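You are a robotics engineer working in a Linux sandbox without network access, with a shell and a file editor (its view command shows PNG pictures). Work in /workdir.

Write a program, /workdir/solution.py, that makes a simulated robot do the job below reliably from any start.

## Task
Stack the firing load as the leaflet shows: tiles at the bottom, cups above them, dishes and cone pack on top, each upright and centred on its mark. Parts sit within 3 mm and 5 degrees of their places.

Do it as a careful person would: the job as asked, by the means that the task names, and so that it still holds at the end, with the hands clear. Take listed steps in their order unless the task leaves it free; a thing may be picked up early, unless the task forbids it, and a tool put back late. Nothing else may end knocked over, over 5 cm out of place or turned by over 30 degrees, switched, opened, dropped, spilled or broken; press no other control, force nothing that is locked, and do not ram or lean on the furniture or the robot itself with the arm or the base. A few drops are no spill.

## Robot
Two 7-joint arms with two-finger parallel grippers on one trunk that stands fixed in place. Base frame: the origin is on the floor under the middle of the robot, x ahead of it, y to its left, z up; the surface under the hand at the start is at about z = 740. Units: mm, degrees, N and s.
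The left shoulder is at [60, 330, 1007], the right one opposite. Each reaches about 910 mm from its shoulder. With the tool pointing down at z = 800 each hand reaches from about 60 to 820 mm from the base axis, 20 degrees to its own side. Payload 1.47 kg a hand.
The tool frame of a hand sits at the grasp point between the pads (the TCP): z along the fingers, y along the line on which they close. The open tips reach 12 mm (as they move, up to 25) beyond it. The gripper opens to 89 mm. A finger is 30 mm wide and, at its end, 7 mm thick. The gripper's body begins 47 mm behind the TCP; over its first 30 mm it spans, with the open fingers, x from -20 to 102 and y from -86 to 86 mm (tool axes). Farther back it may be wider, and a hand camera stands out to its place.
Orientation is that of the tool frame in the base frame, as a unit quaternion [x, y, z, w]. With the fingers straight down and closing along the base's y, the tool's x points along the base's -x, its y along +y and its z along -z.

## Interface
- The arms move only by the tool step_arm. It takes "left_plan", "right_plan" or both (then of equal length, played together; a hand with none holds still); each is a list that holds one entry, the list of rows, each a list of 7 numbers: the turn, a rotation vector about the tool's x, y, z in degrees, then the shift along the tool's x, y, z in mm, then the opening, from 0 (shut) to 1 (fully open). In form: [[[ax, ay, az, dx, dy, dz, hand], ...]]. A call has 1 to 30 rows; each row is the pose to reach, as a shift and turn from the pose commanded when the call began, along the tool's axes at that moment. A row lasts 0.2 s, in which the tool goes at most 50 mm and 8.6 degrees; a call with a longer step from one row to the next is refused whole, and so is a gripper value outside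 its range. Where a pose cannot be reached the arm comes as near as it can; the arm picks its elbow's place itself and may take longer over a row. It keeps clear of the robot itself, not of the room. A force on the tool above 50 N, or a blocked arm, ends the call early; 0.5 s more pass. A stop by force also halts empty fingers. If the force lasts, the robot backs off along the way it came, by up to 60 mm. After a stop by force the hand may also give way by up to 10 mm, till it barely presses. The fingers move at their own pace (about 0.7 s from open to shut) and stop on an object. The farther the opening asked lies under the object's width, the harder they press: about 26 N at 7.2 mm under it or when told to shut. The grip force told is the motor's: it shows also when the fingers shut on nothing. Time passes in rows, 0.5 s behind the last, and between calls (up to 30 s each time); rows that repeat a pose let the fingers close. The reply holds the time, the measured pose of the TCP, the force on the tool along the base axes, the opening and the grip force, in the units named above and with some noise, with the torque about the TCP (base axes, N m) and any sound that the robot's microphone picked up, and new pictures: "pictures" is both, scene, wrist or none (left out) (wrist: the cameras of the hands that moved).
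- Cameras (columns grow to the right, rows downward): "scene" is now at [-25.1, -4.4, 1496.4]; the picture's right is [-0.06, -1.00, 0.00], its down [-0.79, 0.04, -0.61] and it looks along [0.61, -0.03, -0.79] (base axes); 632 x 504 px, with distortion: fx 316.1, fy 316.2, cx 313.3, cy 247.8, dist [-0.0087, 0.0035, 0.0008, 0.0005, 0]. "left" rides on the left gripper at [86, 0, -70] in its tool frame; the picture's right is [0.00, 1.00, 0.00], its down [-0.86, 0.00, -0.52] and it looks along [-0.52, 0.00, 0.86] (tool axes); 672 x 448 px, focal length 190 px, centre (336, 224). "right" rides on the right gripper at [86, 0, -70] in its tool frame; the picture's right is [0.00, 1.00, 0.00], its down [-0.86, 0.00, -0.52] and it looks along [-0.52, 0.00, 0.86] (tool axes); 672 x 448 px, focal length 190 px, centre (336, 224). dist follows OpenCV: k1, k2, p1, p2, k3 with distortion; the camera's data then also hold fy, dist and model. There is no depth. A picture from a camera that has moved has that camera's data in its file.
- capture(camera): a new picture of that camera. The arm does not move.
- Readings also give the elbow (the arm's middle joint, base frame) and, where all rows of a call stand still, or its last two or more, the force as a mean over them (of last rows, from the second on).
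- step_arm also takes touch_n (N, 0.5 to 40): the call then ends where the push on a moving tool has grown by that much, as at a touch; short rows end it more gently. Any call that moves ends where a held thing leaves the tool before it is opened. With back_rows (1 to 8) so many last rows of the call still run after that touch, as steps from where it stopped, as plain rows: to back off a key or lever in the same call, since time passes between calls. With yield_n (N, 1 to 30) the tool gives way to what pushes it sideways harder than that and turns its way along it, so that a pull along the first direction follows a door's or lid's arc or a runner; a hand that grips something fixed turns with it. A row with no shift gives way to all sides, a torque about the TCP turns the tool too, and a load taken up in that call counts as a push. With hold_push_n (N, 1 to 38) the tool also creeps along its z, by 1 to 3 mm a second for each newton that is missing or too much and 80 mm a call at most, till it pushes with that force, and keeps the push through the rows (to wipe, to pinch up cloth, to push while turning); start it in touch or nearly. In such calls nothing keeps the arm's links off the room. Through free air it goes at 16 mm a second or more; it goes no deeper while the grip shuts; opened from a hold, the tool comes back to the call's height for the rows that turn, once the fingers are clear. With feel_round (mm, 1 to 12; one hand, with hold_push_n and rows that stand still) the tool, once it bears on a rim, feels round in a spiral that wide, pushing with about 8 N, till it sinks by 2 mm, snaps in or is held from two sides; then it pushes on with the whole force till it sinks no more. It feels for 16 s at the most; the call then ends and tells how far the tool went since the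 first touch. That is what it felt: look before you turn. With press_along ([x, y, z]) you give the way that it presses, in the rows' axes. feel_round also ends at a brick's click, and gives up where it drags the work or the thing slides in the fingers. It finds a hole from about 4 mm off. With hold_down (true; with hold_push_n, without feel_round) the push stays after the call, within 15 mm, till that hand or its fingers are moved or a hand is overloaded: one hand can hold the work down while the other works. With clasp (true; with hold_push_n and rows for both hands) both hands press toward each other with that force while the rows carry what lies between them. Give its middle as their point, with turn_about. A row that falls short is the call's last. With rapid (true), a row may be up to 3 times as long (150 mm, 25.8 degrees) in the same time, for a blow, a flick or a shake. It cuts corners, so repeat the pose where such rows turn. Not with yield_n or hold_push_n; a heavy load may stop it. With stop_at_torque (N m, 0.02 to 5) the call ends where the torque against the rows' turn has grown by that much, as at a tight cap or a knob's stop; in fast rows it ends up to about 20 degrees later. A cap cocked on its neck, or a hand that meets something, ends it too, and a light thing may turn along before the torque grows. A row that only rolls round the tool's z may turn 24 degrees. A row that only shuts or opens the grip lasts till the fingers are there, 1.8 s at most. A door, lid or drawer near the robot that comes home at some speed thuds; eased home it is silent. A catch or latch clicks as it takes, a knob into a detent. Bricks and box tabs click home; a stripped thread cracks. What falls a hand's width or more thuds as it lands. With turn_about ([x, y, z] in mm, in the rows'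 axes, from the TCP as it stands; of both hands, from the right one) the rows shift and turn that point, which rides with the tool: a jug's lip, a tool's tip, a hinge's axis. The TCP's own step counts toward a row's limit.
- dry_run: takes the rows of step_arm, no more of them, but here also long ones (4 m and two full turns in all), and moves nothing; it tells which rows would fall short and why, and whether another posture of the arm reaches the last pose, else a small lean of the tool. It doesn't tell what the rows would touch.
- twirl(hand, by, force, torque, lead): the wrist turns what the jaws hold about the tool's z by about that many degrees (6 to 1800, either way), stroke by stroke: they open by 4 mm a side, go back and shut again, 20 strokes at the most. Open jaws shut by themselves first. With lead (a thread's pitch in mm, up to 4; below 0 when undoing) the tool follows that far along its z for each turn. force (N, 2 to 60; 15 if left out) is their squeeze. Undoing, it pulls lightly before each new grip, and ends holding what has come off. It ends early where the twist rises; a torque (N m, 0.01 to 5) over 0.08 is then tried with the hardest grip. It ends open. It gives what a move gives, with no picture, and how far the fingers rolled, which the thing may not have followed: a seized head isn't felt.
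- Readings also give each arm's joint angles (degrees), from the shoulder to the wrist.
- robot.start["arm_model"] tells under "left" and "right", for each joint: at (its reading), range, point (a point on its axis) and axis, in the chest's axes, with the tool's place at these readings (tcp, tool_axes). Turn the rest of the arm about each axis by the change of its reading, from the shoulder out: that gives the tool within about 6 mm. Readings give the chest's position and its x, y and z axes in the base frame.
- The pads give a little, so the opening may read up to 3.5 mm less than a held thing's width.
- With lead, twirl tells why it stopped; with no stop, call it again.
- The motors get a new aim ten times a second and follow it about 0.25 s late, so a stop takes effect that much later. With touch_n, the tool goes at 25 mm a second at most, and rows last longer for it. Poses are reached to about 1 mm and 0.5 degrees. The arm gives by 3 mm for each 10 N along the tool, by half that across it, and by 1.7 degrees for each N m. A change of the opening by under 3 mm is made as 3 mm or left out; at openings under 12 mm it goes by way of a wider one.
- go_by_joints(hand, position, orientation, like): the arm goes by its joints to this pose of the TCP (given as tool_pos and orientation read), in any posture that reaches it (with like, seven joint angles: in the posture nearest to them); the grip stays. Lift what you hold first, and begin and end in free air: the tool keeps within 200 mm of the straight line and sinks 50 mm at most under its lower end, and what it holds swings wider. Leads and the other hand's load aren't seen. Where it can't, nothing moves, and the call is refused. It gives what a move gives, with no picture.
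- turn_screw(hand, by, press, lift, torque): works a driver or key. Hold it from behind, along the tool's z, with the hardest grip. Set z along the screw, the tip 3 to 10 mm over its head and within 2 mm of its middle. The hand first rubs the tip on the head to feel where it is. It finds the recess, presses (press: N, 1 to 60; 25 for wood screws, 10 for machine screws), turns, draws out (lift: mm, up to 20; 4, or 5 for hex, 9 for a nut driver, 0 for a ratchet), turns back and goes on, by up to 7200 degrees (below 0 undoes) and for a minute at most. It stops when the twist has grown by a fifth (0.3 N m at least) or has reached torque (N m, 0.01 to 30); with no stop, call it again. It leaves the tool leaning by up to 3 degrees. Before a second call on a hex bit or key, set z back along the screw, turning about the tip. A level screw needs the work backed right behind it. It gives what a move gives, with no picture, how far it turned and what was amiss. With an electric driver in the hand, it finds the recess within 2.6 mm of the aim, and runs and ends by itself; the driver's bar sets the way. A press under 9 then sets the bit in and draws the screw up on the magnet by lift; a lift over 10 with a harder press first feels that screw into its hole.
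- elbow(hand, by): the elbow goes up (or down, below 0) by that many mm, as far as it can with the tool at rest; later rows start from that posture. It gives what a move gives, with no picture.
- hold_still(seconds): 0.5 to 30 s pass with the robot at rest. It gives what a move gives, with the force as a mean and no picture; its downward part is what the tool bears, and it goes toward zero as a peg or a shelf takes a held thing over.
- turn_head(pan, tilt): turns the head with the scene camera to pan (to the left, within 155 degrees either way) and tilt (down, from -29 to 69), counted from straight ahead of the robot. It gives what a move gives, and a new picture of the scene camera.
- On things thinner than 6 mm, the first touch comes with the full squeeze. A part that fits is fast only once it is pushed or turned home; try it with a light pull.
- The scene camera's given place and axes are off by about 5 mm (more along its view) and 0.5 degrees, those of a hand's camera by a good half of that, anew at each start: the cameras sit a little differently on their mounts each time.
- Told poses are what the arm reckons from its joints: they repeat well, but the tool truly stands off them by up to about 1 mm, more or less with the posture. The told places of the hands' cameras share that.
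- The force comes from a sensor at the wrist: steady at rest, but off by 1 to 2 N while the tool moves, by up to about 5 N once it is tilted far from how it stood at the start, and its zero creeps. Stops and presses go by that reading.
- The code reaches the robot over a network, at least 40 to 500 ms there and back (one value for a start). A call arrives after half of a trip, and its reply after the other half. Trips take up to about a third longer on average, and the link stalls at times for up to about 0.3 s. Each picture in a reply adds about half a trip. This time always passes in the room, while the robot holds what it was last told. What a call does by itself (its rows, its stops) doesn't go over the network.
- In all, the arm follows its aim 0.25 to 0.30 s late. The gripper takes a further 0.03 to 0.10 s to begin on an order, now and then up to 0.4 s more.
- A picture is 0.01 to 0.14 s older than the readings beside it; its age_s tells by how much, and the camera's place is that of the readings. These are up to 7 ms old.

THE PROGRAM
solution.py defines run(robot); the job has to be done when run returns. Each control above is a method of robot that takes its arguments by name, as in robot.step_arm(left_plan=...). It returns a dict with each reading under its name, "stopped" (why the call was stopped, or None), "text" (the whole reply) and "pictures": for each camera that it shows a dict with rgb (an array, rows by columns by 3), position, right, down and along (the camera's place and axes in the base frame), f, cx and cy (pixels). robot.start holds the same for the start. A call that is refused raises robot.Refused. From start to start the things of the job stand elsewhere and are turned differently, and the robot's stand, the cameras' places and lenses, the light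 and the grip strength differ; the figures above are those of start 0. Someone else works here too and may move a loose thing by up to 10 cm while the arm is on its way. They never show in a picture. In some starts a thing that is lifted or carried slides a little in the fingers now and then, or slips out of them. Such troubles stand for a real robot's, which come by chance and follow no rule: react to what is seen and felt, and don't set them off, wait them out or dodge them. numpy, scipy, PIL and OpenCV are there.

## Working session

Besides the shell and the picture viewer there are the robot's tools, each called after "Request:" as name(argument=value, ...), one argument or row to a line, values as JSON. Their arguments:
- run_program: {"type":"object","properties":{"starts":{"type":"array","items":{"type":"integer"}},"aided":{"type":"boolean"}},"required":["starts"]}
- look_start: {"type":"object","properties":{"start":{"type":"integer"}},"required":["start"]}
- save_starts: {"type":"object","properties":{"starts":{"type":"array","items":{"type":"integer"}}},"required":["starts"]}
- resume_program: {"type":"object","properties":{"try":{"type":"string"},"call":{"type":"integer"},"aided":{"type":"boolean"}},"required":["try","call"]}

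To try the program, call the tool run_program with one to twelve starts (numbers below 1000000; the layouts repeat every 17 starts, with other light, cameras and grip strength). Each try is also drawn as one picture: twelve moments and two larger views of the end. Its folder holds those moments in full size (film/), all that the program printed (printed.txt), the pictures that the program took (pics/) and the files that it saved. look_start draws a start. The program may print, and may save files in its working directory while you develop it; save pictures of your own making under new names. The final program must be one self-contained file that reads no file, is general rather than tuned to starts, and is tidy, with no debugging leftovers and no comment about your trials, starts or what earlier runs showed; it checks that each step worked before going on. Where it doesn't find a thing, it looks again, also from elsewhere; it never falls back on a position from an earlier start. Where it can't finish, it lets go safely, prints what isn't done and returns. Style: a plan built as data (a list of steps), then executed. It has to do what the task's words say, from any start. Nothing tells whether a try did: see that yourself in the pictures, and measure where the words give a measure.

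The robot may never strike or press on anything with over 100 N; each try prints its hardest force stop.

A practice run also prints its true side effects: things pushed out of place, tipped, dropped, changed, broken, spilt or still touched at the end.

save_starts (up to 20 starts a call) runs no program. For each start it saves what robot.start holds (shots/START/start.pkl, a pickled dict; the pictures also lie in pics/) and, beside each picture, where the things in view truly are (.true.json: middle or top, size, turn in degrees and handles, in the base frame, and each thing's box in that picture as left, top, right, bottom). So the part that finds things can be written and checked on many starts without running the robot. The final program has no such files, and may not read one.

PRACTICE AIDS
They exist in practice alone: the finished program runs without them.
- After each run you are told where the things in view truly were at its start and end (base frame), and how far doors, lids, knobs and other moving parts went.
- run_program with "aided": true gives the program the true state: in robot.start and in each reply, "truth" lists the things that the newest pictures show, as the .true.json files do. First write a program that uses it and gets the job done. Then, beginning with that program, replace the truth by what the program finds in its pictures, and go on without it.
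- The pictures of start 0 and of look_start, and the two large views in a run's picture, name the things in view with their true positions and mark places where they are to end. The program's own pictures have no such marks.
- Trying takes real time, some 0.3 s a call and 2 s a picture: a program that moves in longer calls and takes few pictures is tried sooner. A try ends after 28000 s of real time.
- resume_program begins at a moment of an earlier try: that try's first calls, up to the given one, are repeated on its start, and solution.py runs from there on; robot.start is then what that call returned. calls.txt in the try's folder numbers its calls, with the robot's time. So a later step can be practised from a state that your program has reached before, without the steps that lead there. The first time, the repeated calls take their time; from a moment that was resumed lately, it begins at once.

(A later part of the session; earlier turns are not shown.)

```bash
cd /workdir; ls; ls src dev runs; wc -l src/*; cat src/10_parts.py src/20_fit.py
```

```text
dev
pics
runs
shots
solution.py
src
start0
dev:
a.png
b.png
base.py
build.py
c.png
col.py
core.py
dbg.py
dev
ex1.py
ex2.py
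ex3.py
g.py
k0.pkl
lay.py
meas.py
meas2.py
meas3.py
meas4.py
mont.py
runs
snaps.py
util.py

runs:
002_start1
003_start0
004_start0
006_start0
007_start0

src:
10_parts.py
20_fit.py
30_hand.py
40_find.py
50_plan.py
60_job.py
  328 src/10_parts.py
  250 src/20_fit.py
  162 src/30_hand.py
   23 src/40_find.py
  124 src/50_plan.py
  209 src/60_job.py
 1096 total
"""Stacks the kiln firing load as the leaflet shows it.

The parts are found with the cameras and measured by fitting their known outlines to the
pictures.  The job is a list of steps (see PLAN); each is carried out by looking, gripping,
carrying, setting down by touch and looking again.  Lengths are in mm, angles in degrees.
"""
from dataclasses import dataclass, field

import cv2
import numpy as np
from scipy.ndimage import gaussian_filter1d, maximum_filter1d
from scipy.spatial.transform import Rotation

# ------------------------------------------------------------------------------------------
# Poses: 4 x 4 matrices
# ------------------------------------------------------------------------------------------

UP = np.array([0.0, 0.0, 1.0])


def pose(position=(0, 0, 0), rotation=None):
    matrix = np.eye(4)
    matrix[:3, 3] = position
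    if rotation is not None:
        matrix[:3, :3] = rotation
    return matrix


def turn(vector):
    return Rotation.from_rotvec(vector, degrees=True).as_matrix()


def turn_between(start, end):
    """The turn from one pose to another, as a rotation vector in the axes of the first."""
    return Rotation.from_matrix(start[:3, :3].T @ end[:3, :3]).as_rotvec(degrees=True)


def upright(x, y, z, yaw=0.0):
    return pose((x, y, z), turn(yaw * UP))


def shifted(frame, by):
    return pose(by) @ frame


def nudged(frame, twist):
    """The pose after a shift and a turn about its own origin, both along the outer axes."""
    return pose(frame[:3, 3] + twist[:3], turn(twist[3:]) @ frame[:3, :3])


def apply(frame, points):
    return np.asarray(points, float) @ frame[:3, :3].T + frame[:3, 3]


def inverse(frame):
    return pose(-frame[:3, :3].T @ frame[:3, 3], frame[:3, :3].T)


def yaw_of(frame):
    return float(np.degrees(np.arctan2(frame[1, 0] - frame[0, 1], frame[0, 0] + frame[1, 1])))


def tilt_of(frame):
    return float(np.degrees(np.arccos(np.clip(frame[2, 2], -1, 1))))


def wrap(angle, period=360.0):
    return (angle + period / 2) % period - period / 2


def unit(vectors):
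    return vectors / np.maximum(np.linalg.norm(vectors, axis=-1, keepdims=True), 1e-9)


def gap(a, b):
    """The level distance between two poses."""
    return float(np.linalg.norm(a[:2, 3] - b[:2, 3]))


# ------------------------------------------------------------------------------------------
# The parts of the kit.  A part's origin is the middle of its underside.
# ------------------------------------------------------------------------------------------

RINGS = ((-59.0, 0.0), (59.0, 0.0))
RECTANGLE = (0.0, 53.0)
PEGS = ((-78.0, 54.0), (78.0, 54.0), (0.0, -54.0))
PEG_HEIGHT = 5.0
PEG_RADIUS = 4.5

# Mixes of red, green and blue in which an edge stands out.
CHANNELS = {
    "light": (0.3, 0.5, 0.2),
    "green": (0.0, 0.6, 0.4),
    "warm": (1.5, 0.0, -1.5),
    "teal": (-1.0, 0.5, 0.5),
    "yellow": (0.5, 0.5, -1.0),
    "red": (1.2, -1.2, 0.0),
    "pink": (0.9, -1.5, 0.6),
}


@dataclass(frozen=True)
class Solid:
    """An upright cylinder (half_y is None) or box in a part's axes."""
    half_x: float
    half_y: float
    low: float
    high: float

    def corners(self, grow=0.0):
        if self.half_y is None:
            ring = (self.half_x + grow) * spokes(20)[:, :2]
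        else:
            ring = np.array([(1, 1), (-1, 1), (-1, -1), (1, -1)]) * (self.half_x + grow, self.half_y + grow)
        levels = (self.low, self.high + grow)
        return np.vstack([np.column_stack([ring, np.full(len(ring), z)]) for z in levels])

    def distance(self, points):
        """How far points are from the solid; below zero inside it."""
        if self.half_y is None:
            side = np.hypot(points[..., 0], points[..., 1]) - self.half_x
        else:
            out_x, out_y = np.abs(points[..., 0]) - self.half_x, np.abs(points[..., 1]) - self.half_y
            side = np.hypot(np.maximum(out_x, 0), np.maximum(out_y, 0)) + np.minimum(np.maximum(out_x, out_y), 0)
        end = np.maximum(points[..., 2] - self.high, self.low - points[..., 2])
        return np.hypot(np.maximum(side, 0), np.maximum(end, 0)) + np.minimum(np.maximum(side, end), 0)

    def hides(self, points, eye, grow=0.0):
        """Which of the points the solid hides from the eye."""
        ray = eye - points
        ray = np.where(np.abs(ray) < 1e-6, 1e-6, ray)
        slabs = [(2, self.low - grow, self.high + grow)]
        enter, leave = np.zeros(len(points)), np.ones(len(points))
        if self.half_y is None:
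            a = (ray[:, :2] ** 2).sum(1)
            b = (ray[:, :2] * points[:, :2]).sum(1)
            c = (points[:, :2] ** 2).sum(1) - (self.half_x + grow) ** 2
            root = np.sqrt(np.maximum(b * b - a * c, 0))
            enter, leave = np.maximum(enter, (-b - root) / a), np.minimum(leave, (-b + root) / a)
        else:
            slabs += [(0, -self.half_x - grow, self.half_x + grow), (1, -self.half_y - grow, self.half_y + grow)]
        for axis, low, high in slabs:
            one, two = (low - points[:, axis]) / ray[:, axis], (high - points[:, axis]) / ray[:, axis]
            enter, leave = np.maximum(enter, np.minimum(one, two)), np.minimum(leave, np.maximum(one, two))
        return enter < leave


@dataclass
class Edge:
    """Points on an outline, with the way along it and the way across it to its outer side.

    The style tells how the channel changes: 'falls' or 'rises' going outward, 'line' for a
    thin dark stroke, 'any' where the background decides.
    """
    points: np.ndarray
    along: np.ndarray
    outward: np.ndarray
    channel: str
    style: str

    def only(self, keep):
        return Edge(self.points[keep], self.along[keep], self.outward[keep], self.channel, self.style)


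def spokes(count):
    angles = (np.arange(count) + 0.5) * 2 * np.pi / count
    return np.column_stack([np.cos(angles), np.sin(angles), np.zeros(count)])


def circle(centre, radius, count, channel, style):
    outward = spokes(count)
    return Edge(np.asarray(centre, float) + radius * outward, np.cross(UP, outward), outward, channel, style)


def polygon(corners, z, spacing, channel, style, trim=3.0):
    """The sides of a level polygon whose corners are given anticlockwise."""
    points, along = [], []
    corners = np.column_stack([corners, np.full(len(corners), z)])
    for start, end in zip(corners, np.roll(corners, -1, axis=0)):
        length = np.linalg.norm(end - start)
        for step in np.linspace(trim, length - trim, max(2, int(length / spacing))):
            along.append((end - start) / length)
            points.append(start + step * along[-1])
    return Edge(np.array(points), np.array(along), np.cross(along, UP), channel, style)


def rectangle(centre, half_x, half_y, z, spacing, channel, style, trim=3.0):
    corners = np.array([(1, 1), (-1, 1), (-1, -1), (1, -1)]) * (half_x, half_y) + centre
    return polygon(corners, z, spacing, channel, style, trim)


def facing(edge, eye):
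    return ((eye - edge.points) * edge.outward).sum(1) > 0


def flanks(radius, low, high, eye, count, channel, style):
    """The two lines along which the side of a cylinder turns out of sight."""
    distance = np.hypot(eye[0], eye[1])
    angles = np.arctan2(eye[1], eye[0]) + np.array([-1, 1]) * np.arccos(min(radius / max(distance, 1e-6), 1))
    outward = np.repeat(np.column_stack([np.cos(angles), np.sin(angles), (0, 0)]), count, axis=0)
    points = radius * outward + np.outer(np.tile(np.linspace(low, high, count), 2), UP)
    edge = Edge(points, np.tile(UP, (2 * count, 1)), outward, channel, style)
    return edge.only(np.full(2 * count, distance > 1.3 * radius))


class Kind:
    """A sort of part: its solids, its outlines as seen from a point, and how it is gripped."""
    name = ""
    solids = ()
    symmetry = 360.0      # the turn after which it looks the same; 0 for a round part
    grip_width = 0.0
    grip_turns = ()       # yaws of the hand against the part's; any for a round part
    tip_height = 2.0      # of the fingertips over its underside when gripped
    room = 9.0            # between each open finger and the part
    max_lean = 30.0

    @property
    def height(self):
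        return self.solids[-1].high

    @property
    def reach(self):
        return float(np.hypot(self.solids[0].half_x, self.solids[0].half_y or 0.0))

    def edges(self, eye):
        raise NotImplementedError


class Shelf(Kind):
    grip_width, grip_turns, tip_height, room, max_lean = 24.0, (0.0, 180.0), 1.5, 7.0, 20.0

    def __init__(self, name, half_x, half_y, thickness, slotted):
        self.name, self.slotted = name, slotted
        self.solids = (Solid(half_x, half_y, 0.0, thickness),)
        self.marks = [circle((*ring, thickness), 27.3, 48, "green", "line") for ring in RINGS]
        self.marks.append(rectangle(RECTANGLE, 27.9, 11.4, thickness, 4.0, "green", "line"))
        self.marks.append(rectangle((0, 0), half_x - 0.3, half_y - 0.3, thickness, 8.0, "light", "falls"))
        if slotted:
            self.marks += [rectangle((0, y), 23.0, 12.4, thickness, 5.0, "light", "rises") for y in (-24.5, 24.5)]

    def edges(self, eye):
        return self.marks


class Prop(Kind):
    symmetry, grip_width = 0.0, 24.0

    def __init__(self, name, shoulder):
        self.name, self.shoulder = name, shoulder
        self.solids = (Solid(12.0, None, 0.0, shoulder), Solid(PEG_RADIUS, None, shoulder, shoulder + 15.0))
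        self.tip_height = max(4.0, shoulder - 36.0)

    def edges(self, eye):
        body, spigot = self.solids
        foot = circle((0, 0, 0.5), body.half_x, 28, "warm", "falls")
        rim = circle((0, 0, body.high), body.half_x, 28, "warm", "falls")
        shoulder = circle((0, 0, body.high), body.half_x - 0.3, 28, "light", "any")
        tip = circle((0, 0, spigot.high), spigot.half_x - 1.1, 14, "light", "any")
        return [foot.only(facing(foot, eye)), rim.only(~facing(rim, eye)), shoulder, tip.only(~facing(tip, eye)),
                flanks(body.half_x, 2.0, body.high - 1.5, eye, int(body.high / 3), "warm", "falls"),
                flanks(spigot.half_x, spigot.low + 2.0, spigot.high - 2.5, eye, 5, "light", "any")]


class Pot(Kind):
    symmetry = 0.0

    def __init__(self, name, radius, height, channel, tip_height):
        self.name, self.channel, self.tip_height = name, channel, tip_height
        self.solids = (Solid(radius, None, 0.0, height),)
        self.grip_width = 2 * radius

    def edges(self, eye):
        radius, height = self.solids[0].half_x, self.height
        foot = circle((0, 0, 5.5), radius - 1.6, 40, self.channel, "falls")
        rim = circle((0, 0, height + 0.7), radius - 0.2, 40, self.channel, "falls")
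        return [foot.only(facing(foot, eye)), rim.only(~facing(rim, eye)),
                circle((0, 0, height + 0.3), radius - 3.9, 40, self.channel, "rises"),
                flanks(radius - 0.3, 8.0, height - 2.0, eye, int(height / 5), self.channel, "falls")]


class Tile(Kind):
    name, symmetry, grip_width, grip_turns, tip_height = "tile", 90.0, 46.0, (0.0, 90.0, 180.0, 270.0), 1.5
    solids = (Solid(23.0, 23.0, 0.0, 9.0),)
    max_lean = 25.0

    def __init__(self):
        angles = np.arange(16) * np.pi / 8
        radii = np.tile((18.3, 13.6), 8)
        star = np.column_stack([radii * np.cos(angles), radii * np.sin(angles)])
        self.marks = [rectangle((0, 0), 23.0, 23.0, self.height, 3.5, "light", "falls"),
                      polygon(star, self.height, 2.5, "pink", "falls", trim=2.3),
                      circle((0, 0, self.height), 4.6, 12, "yellow", "falls")]

    def edges(self, eye):
        return self.marks


class ConePack(Kind):
    name, grip_width, grip_turns, tip_height = "cone pack", 18.0, (0.0, 180.0), 1.5
    solids = (Solid(24.0, 9.0, 0.0, 12.0), Solid(18.0, 3.0, 12.0, 36.0))
    max_lean = 25.0

    def edges(self, eye):
        bar = self.solids[0]
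        foot = rectangle((0, 0), bar.half_x - 0.8, bar.half_y - 0.7, 0.5, 2.2, "red", "falls", trim=2.5)
        top = rectangle((0, 0), bar.half_x - 0.6, bar.half_y - 0.7, bar.high + 0.3, 2.2, "red", "falls", trim=2.5)
        return [foot.only(facing(foot, eye)), top.only(~facing(top, eye))]


BASE = Shelf("bottom shelf", 100.0, 75.0, 15.0, slotted=False)
SHELF = Shelf("slotted shelf", 95.0, 70.0, 10.0, slotted=True)
SHORT_PROP = Prop("short prop", 27.0)
TALL_PROP = Prop("tall prop", 57.0)
CUP = Pot("cup", 23.0, 44.0, "teal", 18.0)
DISH = Pot("dish", 27.0, 20.0, "yellow", 3.0)
TILE = Tile()
CONES = ConePack()
KIT = {BASE: 1, SHELF: 2, SHORT_PROP: 3, TALL_PROP: 3, TILE: 2, CUP: 2, DISH: 2, CONES: 1}


@dataclass(eq=False)
class Thing:
    """A part and where it is believed to be."""
    kind: Kind
    pose: np.ndarray
    stacked: bool = False


# ------------------------------------------------------------------------------------------
# Pictures, and fitting a part's outlines to them
# ------------------------------------------------------------------------------------------

SLIDE = np.eye(6)[[0, 1]]
SLIDE_AND_TURN = np.eye(6)[[0, 1, 5]]
LEVEL = np.eye(6)[[0, 1, 2, 5]]
FREE = np.eye(6)
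PROFILE_STEP = 0.5


class Picture:
    """A picture with its camera.  `mount` is shared by all pictures of one camera: the shift
    and turn, in the camera's axes, by which it truly stands off its told pose."""

    def __init__(self, data, mount, hand=None, blockers=()):
        self.rgb = np.asarray(data["rgb"], np.uint8)[..., :3]
        self.focal = np.array([data["f"], data.get("fy", data["f"])], float)
        self.centre = np.array([data["cx"], data["cy"]], float)
        if data.get("dist") is not None:
            lens = np.array([[self.focal[0], 0, self.centre[0]], [0, self.focal[1], self.centre[1]], [0, 0, 1]])
            self.rgb = cv2.undistort(self.rgb, lens, np.asarray(data["dist"], float))
        left, _, right = np.linalg.svd(np.column_stack([data["right"], data["down"], data["along"]]))
        self.told = pose(data["position"], left @ right)
        self.mount, self.hand, self.blockers = mount, hand, blockers
        self.height, self.width = self.rgb.shape[:2]
        self.cache = {}

    @property
    def camera(self):
        return self.told @ pose(self.mount[:3], turn(self.mount[3:]))

    @property
    def eye(self):
        return self.camera[:3, 3]

    def project(self, points):
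        local = apply(inverse(self.camera), points)
        return local[..., :2] / np.maximum(local[..., 2:], 1e-3) * self.focal + self.centre

    def ground(self, pixels, z):
        """Where the rays through the pixels meet a level plane."""
        flat = (np.asarray(pixels, float) - self.centre) / self.focal
        rays = np.concatenate([flat, np.ones(flat.shape[:-1] + (1,))], -1) @ self.camera[:3, :3].T
        return self.eye + rays * (z - self.eye[2]) / np.minimum(rays[..., 2:], -1e-3)

    def channel(self, name):
        if name not in self.cache:
            self.cache[name] = self.rgb.astype(np.float32) @ np.array(CHANNELS[name], np.float32)
        return self.cache[name]

    def sees(self, points, others=(), margin=3.0):
        """Which points are in the picture and hidden neither by the hand nor by other things."""
        pixels = self.project(points)
        seen = (pixels > margin).all(1) & (pixels < (self.width - margin, self.height - margin)).all(1)
        screens = list(self.blockers) + [(t.pose, solid) for t in others for solid in t.kind.solids]
        eye = self.eye
        for frame, solid in screens:
            back = inverse(frame)
            seen &= ~solid.hides(apply(back, points), apply(back, eye), -0.3)
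        return seen


def sample(image, pixels):
    pixels = np.asarray(pixels, np.float32)
    return cv2.remap(image, pixels[..., 0], pixels[..., 1], cv2.INTER_LINEAR, borderMode=cv2.BORDER_REPLICATE)


class Trace:
    """The visible outline points of a part in one picture, and how much the picture looks like
    the edge in question at each offset across the outline."""

    def __init__(self, picture, kind, frame, others, span):
        self.picture = picture
        eye = apply(inverse(frame), picture.eye)
        edges = [e for e in kind.edges(eye) if len(e.points)]
        local = np.vstack([e.points for e in edges])
        group = np.concatenate([np.full(len(e.points), i) for i, e in enumerate(edges)])
        points = apply(frame, local)
        along = np.vstack([e.along for e in edges]) @ frame[:3, :3].T
        outward = np.vstack([e.outward for e in edges]) @ frame[:3, :3].T
        seen = picture.sees(points + 0.8 * outward, others)
        for solid in kind.solids:
            seen &= ~solid.hides(local, eye, -1.0)
        self.total = len(local)
        self.local, points, group = local[seen], points[seen], group[seen]
        self.pixels = picture.project(points)
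        tangent = unit(picture.project(points + 0.1 * along[seen]) - self.pixels)
        self.normal = tangent[:, ::-1] * (1, -1)
        away = ((picture.project(points + 0.1 * outward[seen]) - self.pixels) * self.normal).sum(1)
        self.normal *= np.where(away < 0, -1.0, 1.0)[:, None]
        half = int(np.ceil(span / PROFILE_STEP)) + 6
        offsets = np.arange(-half, half + 1) * PROFILE_STEP
        response = np.zeros((len(points), len(offsets)))
        for index, edge in enumerate(edges):
            rows = group == index
            if rows.any():
                line = self.pixels[rows, None] + offsets[:, None] * self.normal[rows, None]
                image = picture.channel(edge.channel)
                profile = sum(sample(image, line + side * tangent[rows, None]) for side in (-1, 0, 1)) / 3
                response[rows] = self.respond(profile, edge.style)
        self.offsets, self.response = offsets[5:-5], response[:, 5:-5]

    @staticmethod
    def respond(profile, style):
        if style == "line":
            return 6.0 * gaussian_filter1d(profile, 2.0, order=2)
        slope = 2.0 * gaussian_filter1d(profile, 1.6, order=1)
        return {"rises": slope, "falls": -slope, "any": np.abs(slope)}[style]

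    def across(self, frame):
        """How far the outline points lie across the traced outline when the part has that pose."""
        return ((self.picture.project(apply(frame, self.local)) - self.pixels) * self.normal).sum(1)

    def slopes(self, frame, twists):
        return np.column_stack([(self.across(nudged(frame, 0.01 * t)) - self.across(frame)) / 0.01 for t in twists])

    def peaks(self, within):
        """Offset and weight of the best edge near each point."""
        response = self.response
        summit = np.zeros_like(response, bool)
        summit[:, 1:-1] = (response[:, 1:-1] >= response[:, :-2]) & (response[:, 1:-1] > response[:, 2:])
        merit = np.where(summit, np.sqrt(np.maximum(response, 0)), 0) * np.exp(-0.5 * (self.offsets / within) ** 2)
        best = np.clip(merit.argmax(1), 1, len(self.offsets) - 2)
        rows = np.arange(len(best))
        before, top, after = (response[rows, best + i] for i in (-1, 0, 1))
        fine = np.clip(0.5 * (before - after) / np.minimum(before - 2 * top + after, -1e-6), -1, 1)
        return self.offsets[best] + PROFILE_STEP * fine, np.where(summit[rows, best], edge_weight(top), 0.0)


def edge_weight(response):
    strength = np.maximum(response, 0) ** 2
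    return strength / (strength + 3.0 ** 2)


@dataclass
class Fit:
    pose: np.ndarray
    match: float      # the share of the visible outline that lies on an edge in the pictures
    seen: float       # how many whole outlines' worth was visible

    def good(self, match=0.5, seen=0.3):
        return self.match >= match and self.seen >= seen


def search(kind, frame, pictures, twists, spans, others=()):
    """The pose, on a grid along the twists, at which the outlines meet the most edges."""
    axes = [np.linspace(-span, span, 2 * min(int(np.ceil(span / 0.7)), 14 if len(spans) < 3 else 9) + 1)
            for span in spans]
    grid = np.stack(np.meshgrid(*axes, indexing="ij"), -1).reshape(-1, len(axes))
    score = -0.5 * ((grid / spans) ** 2).sum(1)
    for picture in pictures:
        scale = picture.focal[0] / np.linalg.norm(picture.eye - frame[:3, 3])
        trace = Trace(picture, kind, frame, others, 2.5 * scale * max(spans) + 2)
        if len(trace.local):
            merit = maximum_filter1d(np.log1p(np.maximum(trace.response, 0) ** 2 / 9.0), 2, axis=1)
            moves = (trace.slopes(frame, twists) @ grid.T - trace.offsets[0]) / PROFILE_STEP
            columns = np.clip(np.ceil(moves), 0, len(trace.offsets) - 1).astype(int)
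            score += np.take_along_axis(merit, columns, 1).sum(0)
    return nudged(frame, grid[score.argmax()] @ twists)


def fit(kind, frame, pictures, twists=None, spans=None, others=(), stiffness=0.02):
    """Moves a part along the given twists till its outlines lie on the pictures' edges.
    With spans, it first searches that far along each of the leading twists."""
    if twists is None:
        twists = SLIDE_AND_TURN if kind.symmetry else SLIDE
    if spans is not None:
        spans = np.array(spans[:len(twists)], float)
        frame = search(kind, frame, pictures, twists[:len(spans)], spans, others)
    moved = np.zeros(len(twists))
    for within in (2.0, 1.5, 1.0, 1.0):
        traces = [Trace(picture, kind, frame, others, 3.0) for picture in pictures]
        seen = sum(len(t.local) / t.total for t in traces)
        traces = [t for t in traces if len(t.local)]
        if not traces:
            return Fit(frame, 0.0, 0.0)
        offsets, weights = (np.concatenate(part) for part in zip(*(t.peaks(within) for t in traces)))
        slopes = np.vstack([t.slopes(frame, twists) for t in traces])
        step = robust_step(slopes, offsets, weights, within / 2, np.full(len(twists), stiffness), moved)
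        frame, moved = nudged(frame, step @ twists), moved + step
    match = np.mean((np.abs(offsets - slopes @ step) < 0.9) * np.minimum(2 * weights, 1))
    return Fit(frame, float(match), seen)


def robust_step(slopes, offsets, weights, scale, stiffness, moved):
    """Least squares that discounts outliers, with a spring on each unknown."""
    step = np.zeros(slopes.shape[1])
    for _ in range(5):
        trust = weights / (1 + ((offsets - slopes @ step) / scale) ** 2)
        step = np.linalg.solve(slopes.T @ (trust[:, None] * slopes) + np.diag(stiffness),
                               slopes.T @ (trust * offsets) - stiffness * moved)
    return step


def calibrate(pictures, shelves, things, table_z):
    """Finds how the cameras truly sit on the hands, and the table's height, from the shelves as
    seen in many poses.  Moves the mounts and the things, and returns the height."""
    mounts = list({id(p.mount): p.mount for p in pictures}.values())
    first_shelf, first_picture = 1 + 6 * len(mounts), 1 + 6 * len(mounts) + 3 * len(shelves)
    spread = [0.7] + [4.0, 4.0, 4.0, 0.5, 0.5, 0.5] * len(mounts) + [20.0] * 3 * len(shelves) + [0.3] * 3 * len(pictures)
    stiffness = 0.6 / np.square(spread)
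    moved = np.zeros(len(spread))
    for span, within in ((10.0, None), (6.0, None), (4.0, 2.0), (3.0, 1.5), (3.0, 1.0), (3.0, 1.0)):
        rows, offsets, weights = [], [], []
        for p, picture in enumerate(pictures):
            m = next(i for i, mount in enumerate(mounts) if mount is picture.mount)
            for s, shelf in enumerate(shelves):
                others = [t for t in things if t is not shelf]
                frame = shelf.pose
                if within is None:
                    alone = fit(shelf.kind, frame, [picture], LEVEL[[0, 1, 3, 2]], (span, span, 2.0), others)
                    if not alone.good(0.6, 0.4):
                        continue
                    frame = alone.pose
                trace = Trace(picture, shelf.kind, frame, others, 4.0)
                if len(trace.local) < 0.3 * trace.total:
                    continue
                offset, weight = trace.peaks(within or 1.0)
                if np.mean((np.abs(offset) < 2.0) * weight) < 0.35:
                    continue
                here = trace.across(shelf.pose)
                slopes = trace.slopes(shelf.pose, FREE)
                row = np.zeros((len(offset), len(spread)))
                row[:, 0] = slopes[:, 2]
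                for i in range(6):
                    picture.mount[i] += 0.01
                    row[:, 1 + 6 * m + i] = (trace.across(shelf.pose) - here) / 0.01
                    picture.mount[i] -= 0.01
                row[:, first_shelf + 3 * s:first_shelf + 3 * s + 3] = slopes[:, [0, 1, 5]]
                row[:, first_picture + 3 * p:first_picture + 3 * p + 3] = slopes[:, :3]
                rows.append(row)
                offsets.append(offset - here)
                weights.append(weight)
        if not rows:
            break
        step = robust_step(np.vstack(rows), np.concatenate(offsets), np.concatenate(weights),
                           (within or 6.0) / 2, stiffness, moved)
        moved[:first_picture] += step[:first_picture]
        table_z += step[0]
        for m, mount in enumerate(mounts):
            mount += step[1 + 6 * m:7 + 6 * m]
        for thing in things:
            thing.pose = shifted(thing.pose, step[0] * UP)
        for s, shelf in enumerate(shelves):
            shelf.pose = nudged(shelf.pose, step[first_shelf + 3 * s:first_shelf + 3 * s + 3] @ SLIDE_AND_TURN)
    note("calibrated", table_z, *mounts, len(rows), step[first_picture:].std())  # DBG
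    return table_z
```

```bash
cd /workdir; cat src/30_hand.py src/40_find.py src/50_plan.py
```

```text
# ------------------------------------------------------------------------------------------
# The hands
# ------------------------------------------------------------------------------------------

FULL_OPENING = 88.7
FINGERS_DOWN = np.diag([-1.0, 1.0, -1.0])
ARM_LENGTH = 649.0            # from the shoulder to the wrist, stretched
WRIST_BACK, WRIST_ASIDE = 247.0, 76.0
ROLL_RANGE = (-8.0, 325.0)    # of the hand's yaw against the bearing from its shoulder


class Setback(Exception):
    """Something did not go as it should; the step is begun anew after a fresh look."""


def tool_axes(yaw, lean=0.0):
    """Fingers down, leaning about the closing line; above zero the camera's side goes down."""
    return turn(yaw * UP) @ FINGERS_DOWN @ turn((0, -lean, 0))


def tool_yaw(frame):
    return yaw_of(frame[:3, :3] @ FINGERS_DOWN)


def tip_reach(opening):
    """How far the fingertips reach beyond the TCP; they swing on links."""
    return np.sqrt(55.0 ** 2 - (opening / 2 - 8.9) ** 2) - 29.6


def gripper_boxes(opening):
    """The gripper as boxes in the tool's axes: (x from, x to, y from, y to, z from, z to)."""
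    tip, inner = tip_reach(opening), opening / 2
    finger = [(-15.0, 15.0, inner, inner + 7.0, tip - 38.0, tip),
              (-9.0, 9.0, inner + 7.0, inner + 13.0, tip - 38.0, tip - 9.0),
              (-15.0, 15.0, inner + 2.0, inner + 22.0, tip - 60.0, tip - 38.0),
              (-15.0, 15.0, inner + 22.0, inner + 36.0, tip - 70.0, tip - 50.0)]
    mirrored = [(x0, x1, -y1, -y0, z0, z1) for x0, x1, y0, y1, z0, z1 in finger]
    return finger + mirrored + [(-22.0, 26.0, -inner - 44.0, inner + 44.0, -77.0, -47.0)]


def gripper_points(opening):
    """Points all over the gripper, its camera and the wrist behind them."""
    boxes = gripper_boxes(opening) + [(26.0, 104.0, -26.0, 26.0, -77.0, -47.0),
                                      (-42.0, 104.0, -42.0, 42.0, -170.0, -77.0),
                                      (-24.0, 24.0, -72.0, 72.0, -110.0, -77.0)]
    points = []
    for box in boxes:
        spacing = 8.0 if box[5] > -40 else 16.0 if box[5] > -60 else 32.0
        axes = [np.linspace(box[i], box[i + 1], int((box[i + 1] - box[i]) / spacing) + 2) for i in (0, 2, 4)]
        grid = np.stack(np.meshgrid(*axes), -1).reshape(-1, 3)
        on_edge = (np.isclose(grid, box[0::2]) | np.isclose(grid, box[1::2]))
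        points.append(grid[(on_edge.sum(1) > 1) | np.isclose(grid[:, 2], box[5])])
    return np.vstack(points)


class Hand:
    """One arm: its readings, straight moves of its tool, its grip and its camera."""

    def __init__(self, robot, name):
        self.robot, self.name = robot, name
        self.side = 1.0 if name == "left" else -1.0
        self.mount = np.zeros(6)
        self.asked = FULL_OPENING
        self.read(robot.start)
        self.aim = self.pose
        chest = pose(robot.start["chest position"], np.array(robot.start["chest axes"], float).T)
        self.shoulder = apply(chest, robot.start["arm_model"][name]["point"][0])
        self.held = None        # the thing in the fingers
        self.in_hand = None     # its pose in the tool's axes

    def read(self, reply):
        self.pose = pose(reply[self.name + "_tool_pos"],
                         Rotation.from_quat(reply[self.name + "_orientation"]).as_matrix())
        self.opening = float(reply[self.name + "_gripper_width"])
        self.force = np.array(reply[self.name + "_wrist_force"], float)
        self.stopped = reply.get("stopped")

    def picture(self, data):
        blockers = []
        for x0, x1, y0, y1, z0, z1 in gripper_boxes(self.opening):
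            frame = self.pose @ pose(((x0 + x1) / 2, (y0 + y1) / 2, 0))
            blockers.append((frame, Solid((x1 - x0) / 2 + 1.0, (y1 - y0) / 2 + 1.0, z0 - 1.0, z1 + 1.0)))
        return Picture(data, self.mount, self, blockers)

    def look(self):
        return self.picture(self.robot.capture(camera=self.name)["pictures"][self.name])

    def roll(self, frame):
        """The tool's yaw, unwrapped in the way that the wrist turns."""
        bearing = np.degrees(np.arctan2(*(frame[:2, 3] - self.shoulder[:2])[::-1]))
        middle = np.mean(ROLL_RANGE)
        against = wrap(self.side * (tool_yaw(frame) - bearing) - middle) + middle
        return bearing + self.side * against, against

    def spare_reach(self, frame):
        """By how much the arm could still stretch at this pose; below zero it is out of reach."""
        if not ROLL_RANGE[0] <= self.roll(frame)[1] <= ROLL_RANGE[1]:
            return -1000.0
        to_wrist = frame[:3, 3] - WRIST_BACK * frame[:3, 2] - self.shoulder
        along = to_wrist @ frame[:3, 2]
        aside = np.linalg.norm(to_wrist - along * frame[:3, 2]) - WRIST_ASIDE
        return ARM_LENGTH - float(np.hypot(along, aside))

    def between(self, start, end, speed, spin):
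        """Poses, one a row, on the straight way from one pose to another."""
        yaws = self.roll(start)[0], self.roll(end)[0]
        tilts = [turn(-yaw * UP) @ frame[:3, :3] for yaw, frame in zip(yaws, (start, end))]
        swing = Rotation.from_matrix(tilts[0].T @ tilts[1]).as_rotvec(degrees=True)
        shift = end[:3, 3] - start[:3, 3]
        angle = np.hypot(yaws[1] - yaws[0], np.linalg.norm(swing))
        count = int(np.ceil(max(np.linalg.norm(shift) / speed, angle / spin, 1e-6)))
        return [pose(start[:3, 3] + t * shift, turn((yaws[0] + t * (yaws[1] - yaws[0])) * UP) @ tilts[0] @ turn(t * swing))
                for t in np.arange(1, count + 1) / count]

    def play(self, frames, **options):
        """Runs through the poses; False if the robot ended the move early."""
        while frames:
            rows = []
            for frame in frames[:30]:
                spin = turn_between(self.aim, frame)
                if np.linalg.norm(spin) > 160:
                    break
                shift = apply(inverse(self.aim), frame[:3, 3])
                rows.append([*map(float, spin), *map(float, shift), float(self.asked / FULL_OPENING)])
            self.read(self.robot.step_arm(**{self.name + "_plan": [rows]}, **options))
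            reached, frames = frames[len(rows) - 1], frames[len(rows):]
            error = np.concatenate([self.pose[:3, 3] - reached[:3, 3], reached[:3, :3] @ turn_between(reached, self.pose)])
            if self.stopped:
                note(self.name, "stopped:", self.stopped, self.pose[:3, 3], self.force)  # DBG
                self.aim = self.pose
                return False
            # Rows count from the pose last asked for, so only a part of the error is taken over.
            self.aim = nudged(reached, 0.4 * error)
            if np.linalg.norm(error[:3]) > 5 or np.linalg.norm(error[3:]) > 3:
                note(self.name, "fell short", error)  # DBG
                self.aim, self.stopped = self.pose, "it fell short"
                return False
        return True

    def move(self, *targets, speed=35.0, spin=7.5, **options):
        frames, start = [], self.aim
        for target in targets:
            frames += self.between(start, target, speed, spin)
            start = target
        return self.play(frames + [start], **options)

    def go(self, *targets, **options):
        if not self.move(*targets, **options):
            raise Setback(f"the {self.name} hand stopped on its way: {self.stopped}")

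    def settle(self, target, within=0.45):
        """Goes to a pose nearby, and corrects till it is there."""
        for _ in range(4):
            self.go(target, speed=8.0, spin=2.0)
            if gap(self.pose, target) < within and np.linalg.norm(turn_between(self.pose, target)) < 0.4:
                return

    def grip(self, opening):
        self.asked = float(np.clip(opening, 0, FULL_OPENING))
        return self.play([self.aim] * 2)


# ------------------------------------------------------------------------------------------
# Finding the parts on the table
# ------------------------------------------------------------------------------------------

CELL = 2.0
MAP_CORNER = np.array([200.0, -720.0])
MAP_SIZE = (420, 720)       # cells along x and y


def to_cells(points):
    return (points[..., :2] - MAP_CORNER) / CELL


class Table:
    def __init__(self):
        self.z = 740.0
        self.things = []
        self.bulk = np.zeros(MAP_SIZE[::-1], np.float32)

    def others(self, *things):
        return [t for t in self.things if t not in things]


# ------------------------------------------------------------------------------------------
# Choosing grips and ways that are in reach and clear of everything
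# ------------------------------------------------------------------------------------------

MARGINS = (13.0, 9.0, 6.0, 4.0, 2.0)
HOVER = 22.0          # of the fingertips over a part, before they go down round it
LEANS = (0.0, -8.0, 8.0, -14.0, 14.0, -20.0, 20.0, -25.0, 25.0, -30.0, 30.0)


class Relief:
    """How high everything on the table stands, grown by a margin to all sides."""

    def __init__(self, table, without=()):
        self.table = table
        self.things = [t for t in table.things if t not in without]
        self.grown = {}

    def heights(self, margin):
        if margin not in self.grown:
            size = 2 * int(margin / CELL) + 1
            heights = cv2.dilate(self.table.bulk, np.ones((size, size), np.uint8)) + np.float32(self.table.z)
            solids = []
            for thing in self.things:
                for solid in thing.kind.solids:
                    corners = apply(thing.pose, solid.corners(margin))
                    flat = isinstance(thing.kind, Shelf) and tilt_of(thing.pose) < 5
                    solids.append((corners[:, 2].max() - (margin if flat else 0.0), corners))
            for top, corners in solids:
                cover = np.zeros(heights.shape, np.uint8)
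                cv2.fillConvexPoly(cover, cv2.convexHull(np.round(to_cells(corners)).astype(np.int32)), 1)
                heights[(cover > 0) & (heights < top)] = top
            self.grown[margin] = heights
        return self.grown[margin]

    def lift_needed(self, points, margin):
        cells = np.round(to_cells(points)).astype(int)
        heights = self.heights(margin)
        below = heights[np.clip(cells[:, 1], 0, heights.shape[0] - 1), np.clip(cells[:, 0], 0, heights.shape[1] - 1)]
        return float((below - points[:, 2]).max())

    def clearance(self, points):
        return next((margin for margin in MARGINS if self.lift_needed(points, margin) < 0), 0.0)


def grip_pose(kind, frame, yaw, lean):
    """The tool's pose when it holds a part that stands there."""
    axes = tool_axes(yaw, lean)
    tip_z = kind.tip_height + 15.0 * abs(np.sin(np.radians(lean)))
    middle = (kind.tip_height + min(kind.solids[0].high, kind.tip_height + 30.0)) / 2
    tip = middle * UP + axes[:, 2] * (middle - tip_z) / np.cos(np.radians(lean))
    return pose(frame[:3, 3] + tip - tip_reach(kind.grip_width) * axes[:, 2], axes)


def hover_height(kind):
    return max(kind.height - kind.tip_height + HOVER, 45.0)


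def pose_cost(hand, tool, rise, points, relief):
    """How awkward a pose of the tool is; infinite where it can't be used."""
    spare = min(hand.spare_reach(tool), hand.spare_reach(shifted(tool, rise * UP)))
    if spare < 5.0:
        return np.inf
    clearance = relief.clearance(apply(tool, points))
    if not clearance:
        return np.inf
    roll = hand.roll(tool)[1]
    near_stop = max(0.0, 15.0 - roll) + max(0.0, roll - 290.0) / 2
    return 0.12 * max(0.0, 30.0 - spare) + 14.0 / clearance - 14.0 / MARGINS[0] + 0.06 * near_stop + roll / 900.0


@dataclass
class Route:
    """How one hand takes a part and sets it down: yaws of the tool, and its lean throughout."""
    cost: float
    hand: Hand
    lean: float
    pick_yaw: float
    place_yaw: float


def best_route(hands, kind, source, target, relief):
    points = gripper_points(kind.grip_width + 2 * kind.room)
    best = Route(np.inf, hands[0], 0.0, 0.0, 0.0)
    turns = kind.grip_turns or np.arange(0.0, 360.0, 15.0)
    for lean in (lean for lean in LEANS if abs(lean) <= kind.max_lean):
        lean_cost = abs(lean) * 2.5 / kind.max_lean
        if lean_cost >= best.cost:
            break
        for hand in hands:
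            picks, places = ([pose_cost(hand, grip_pose(kind, frame, yaw_of(frame) + by, lean), rise, points, relief)
                              for by in turns] for frame, rise in ((source, hover_height(kind)), (target, 30.0)))
            for i, pick in enumerate(picks):
                for j, place in enumerate(places):
                    if kind.symmetry and wrap(turns[i] - turns[j], kind.symmetry):
                        continue
                    pick_yaw, place_yaw = yaw_of(source) + turns[i], yaw_of(target) + turns[j]
                    cost = lean_cost + pick + place + abs(wrap(pick_yaw - place_yaw)) / 600.0
                    if cost < best.cost:
                        best = Route(cost, hand, lean, pick_yaw, place_yaw)
    return best


def way(hand, target, relief):
    """Poses that take the tool, and what it holds, over everything between it and the target."""
    points = gripper_points(max(hand.opening, hand.asked))
    if hand.held:
        points = np.vstack([points] + [apply(hand.in_hand, outline_points(s)) for s in hand.held.kind.solids])
    start = hand.aim
    frames = [start] + hand.between(start, target, 12.0, 5.0)
    lifts = np.array([max(0.0, relief.lift_needed(apply(frame, points), MARGINS[0]) + 5.0) for frame in frames])
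    lifts = maximum_filter1d(lifts, 3)
    lifts = np.minimum(np.maximum.accumulate(lifts), np.maximum.accumulate(lifts[::-1])[::-1])
    lifts = np.array([(lifts - 6.0 * np.abs(np.arange(len(lifts)) - i)).max() for i in range(len(lifts))])
    frames = [shifted(frame, lift * UP) for frame, lift in zip(frames, lifts)]
    return frames[:-1:2] + [frames[-1], target]


def outline_points(solid):
    if solid.half_y is None:
        return solid.corners()
    axes = [np.linspace(-half, half, int(half / 10) + 2) for half in (solid.half_x, solid.half_y)]
    return np.stack(np.meshgrid(*axes, (solid.low, solid.high)), -1).reshape(-1, 3)
```

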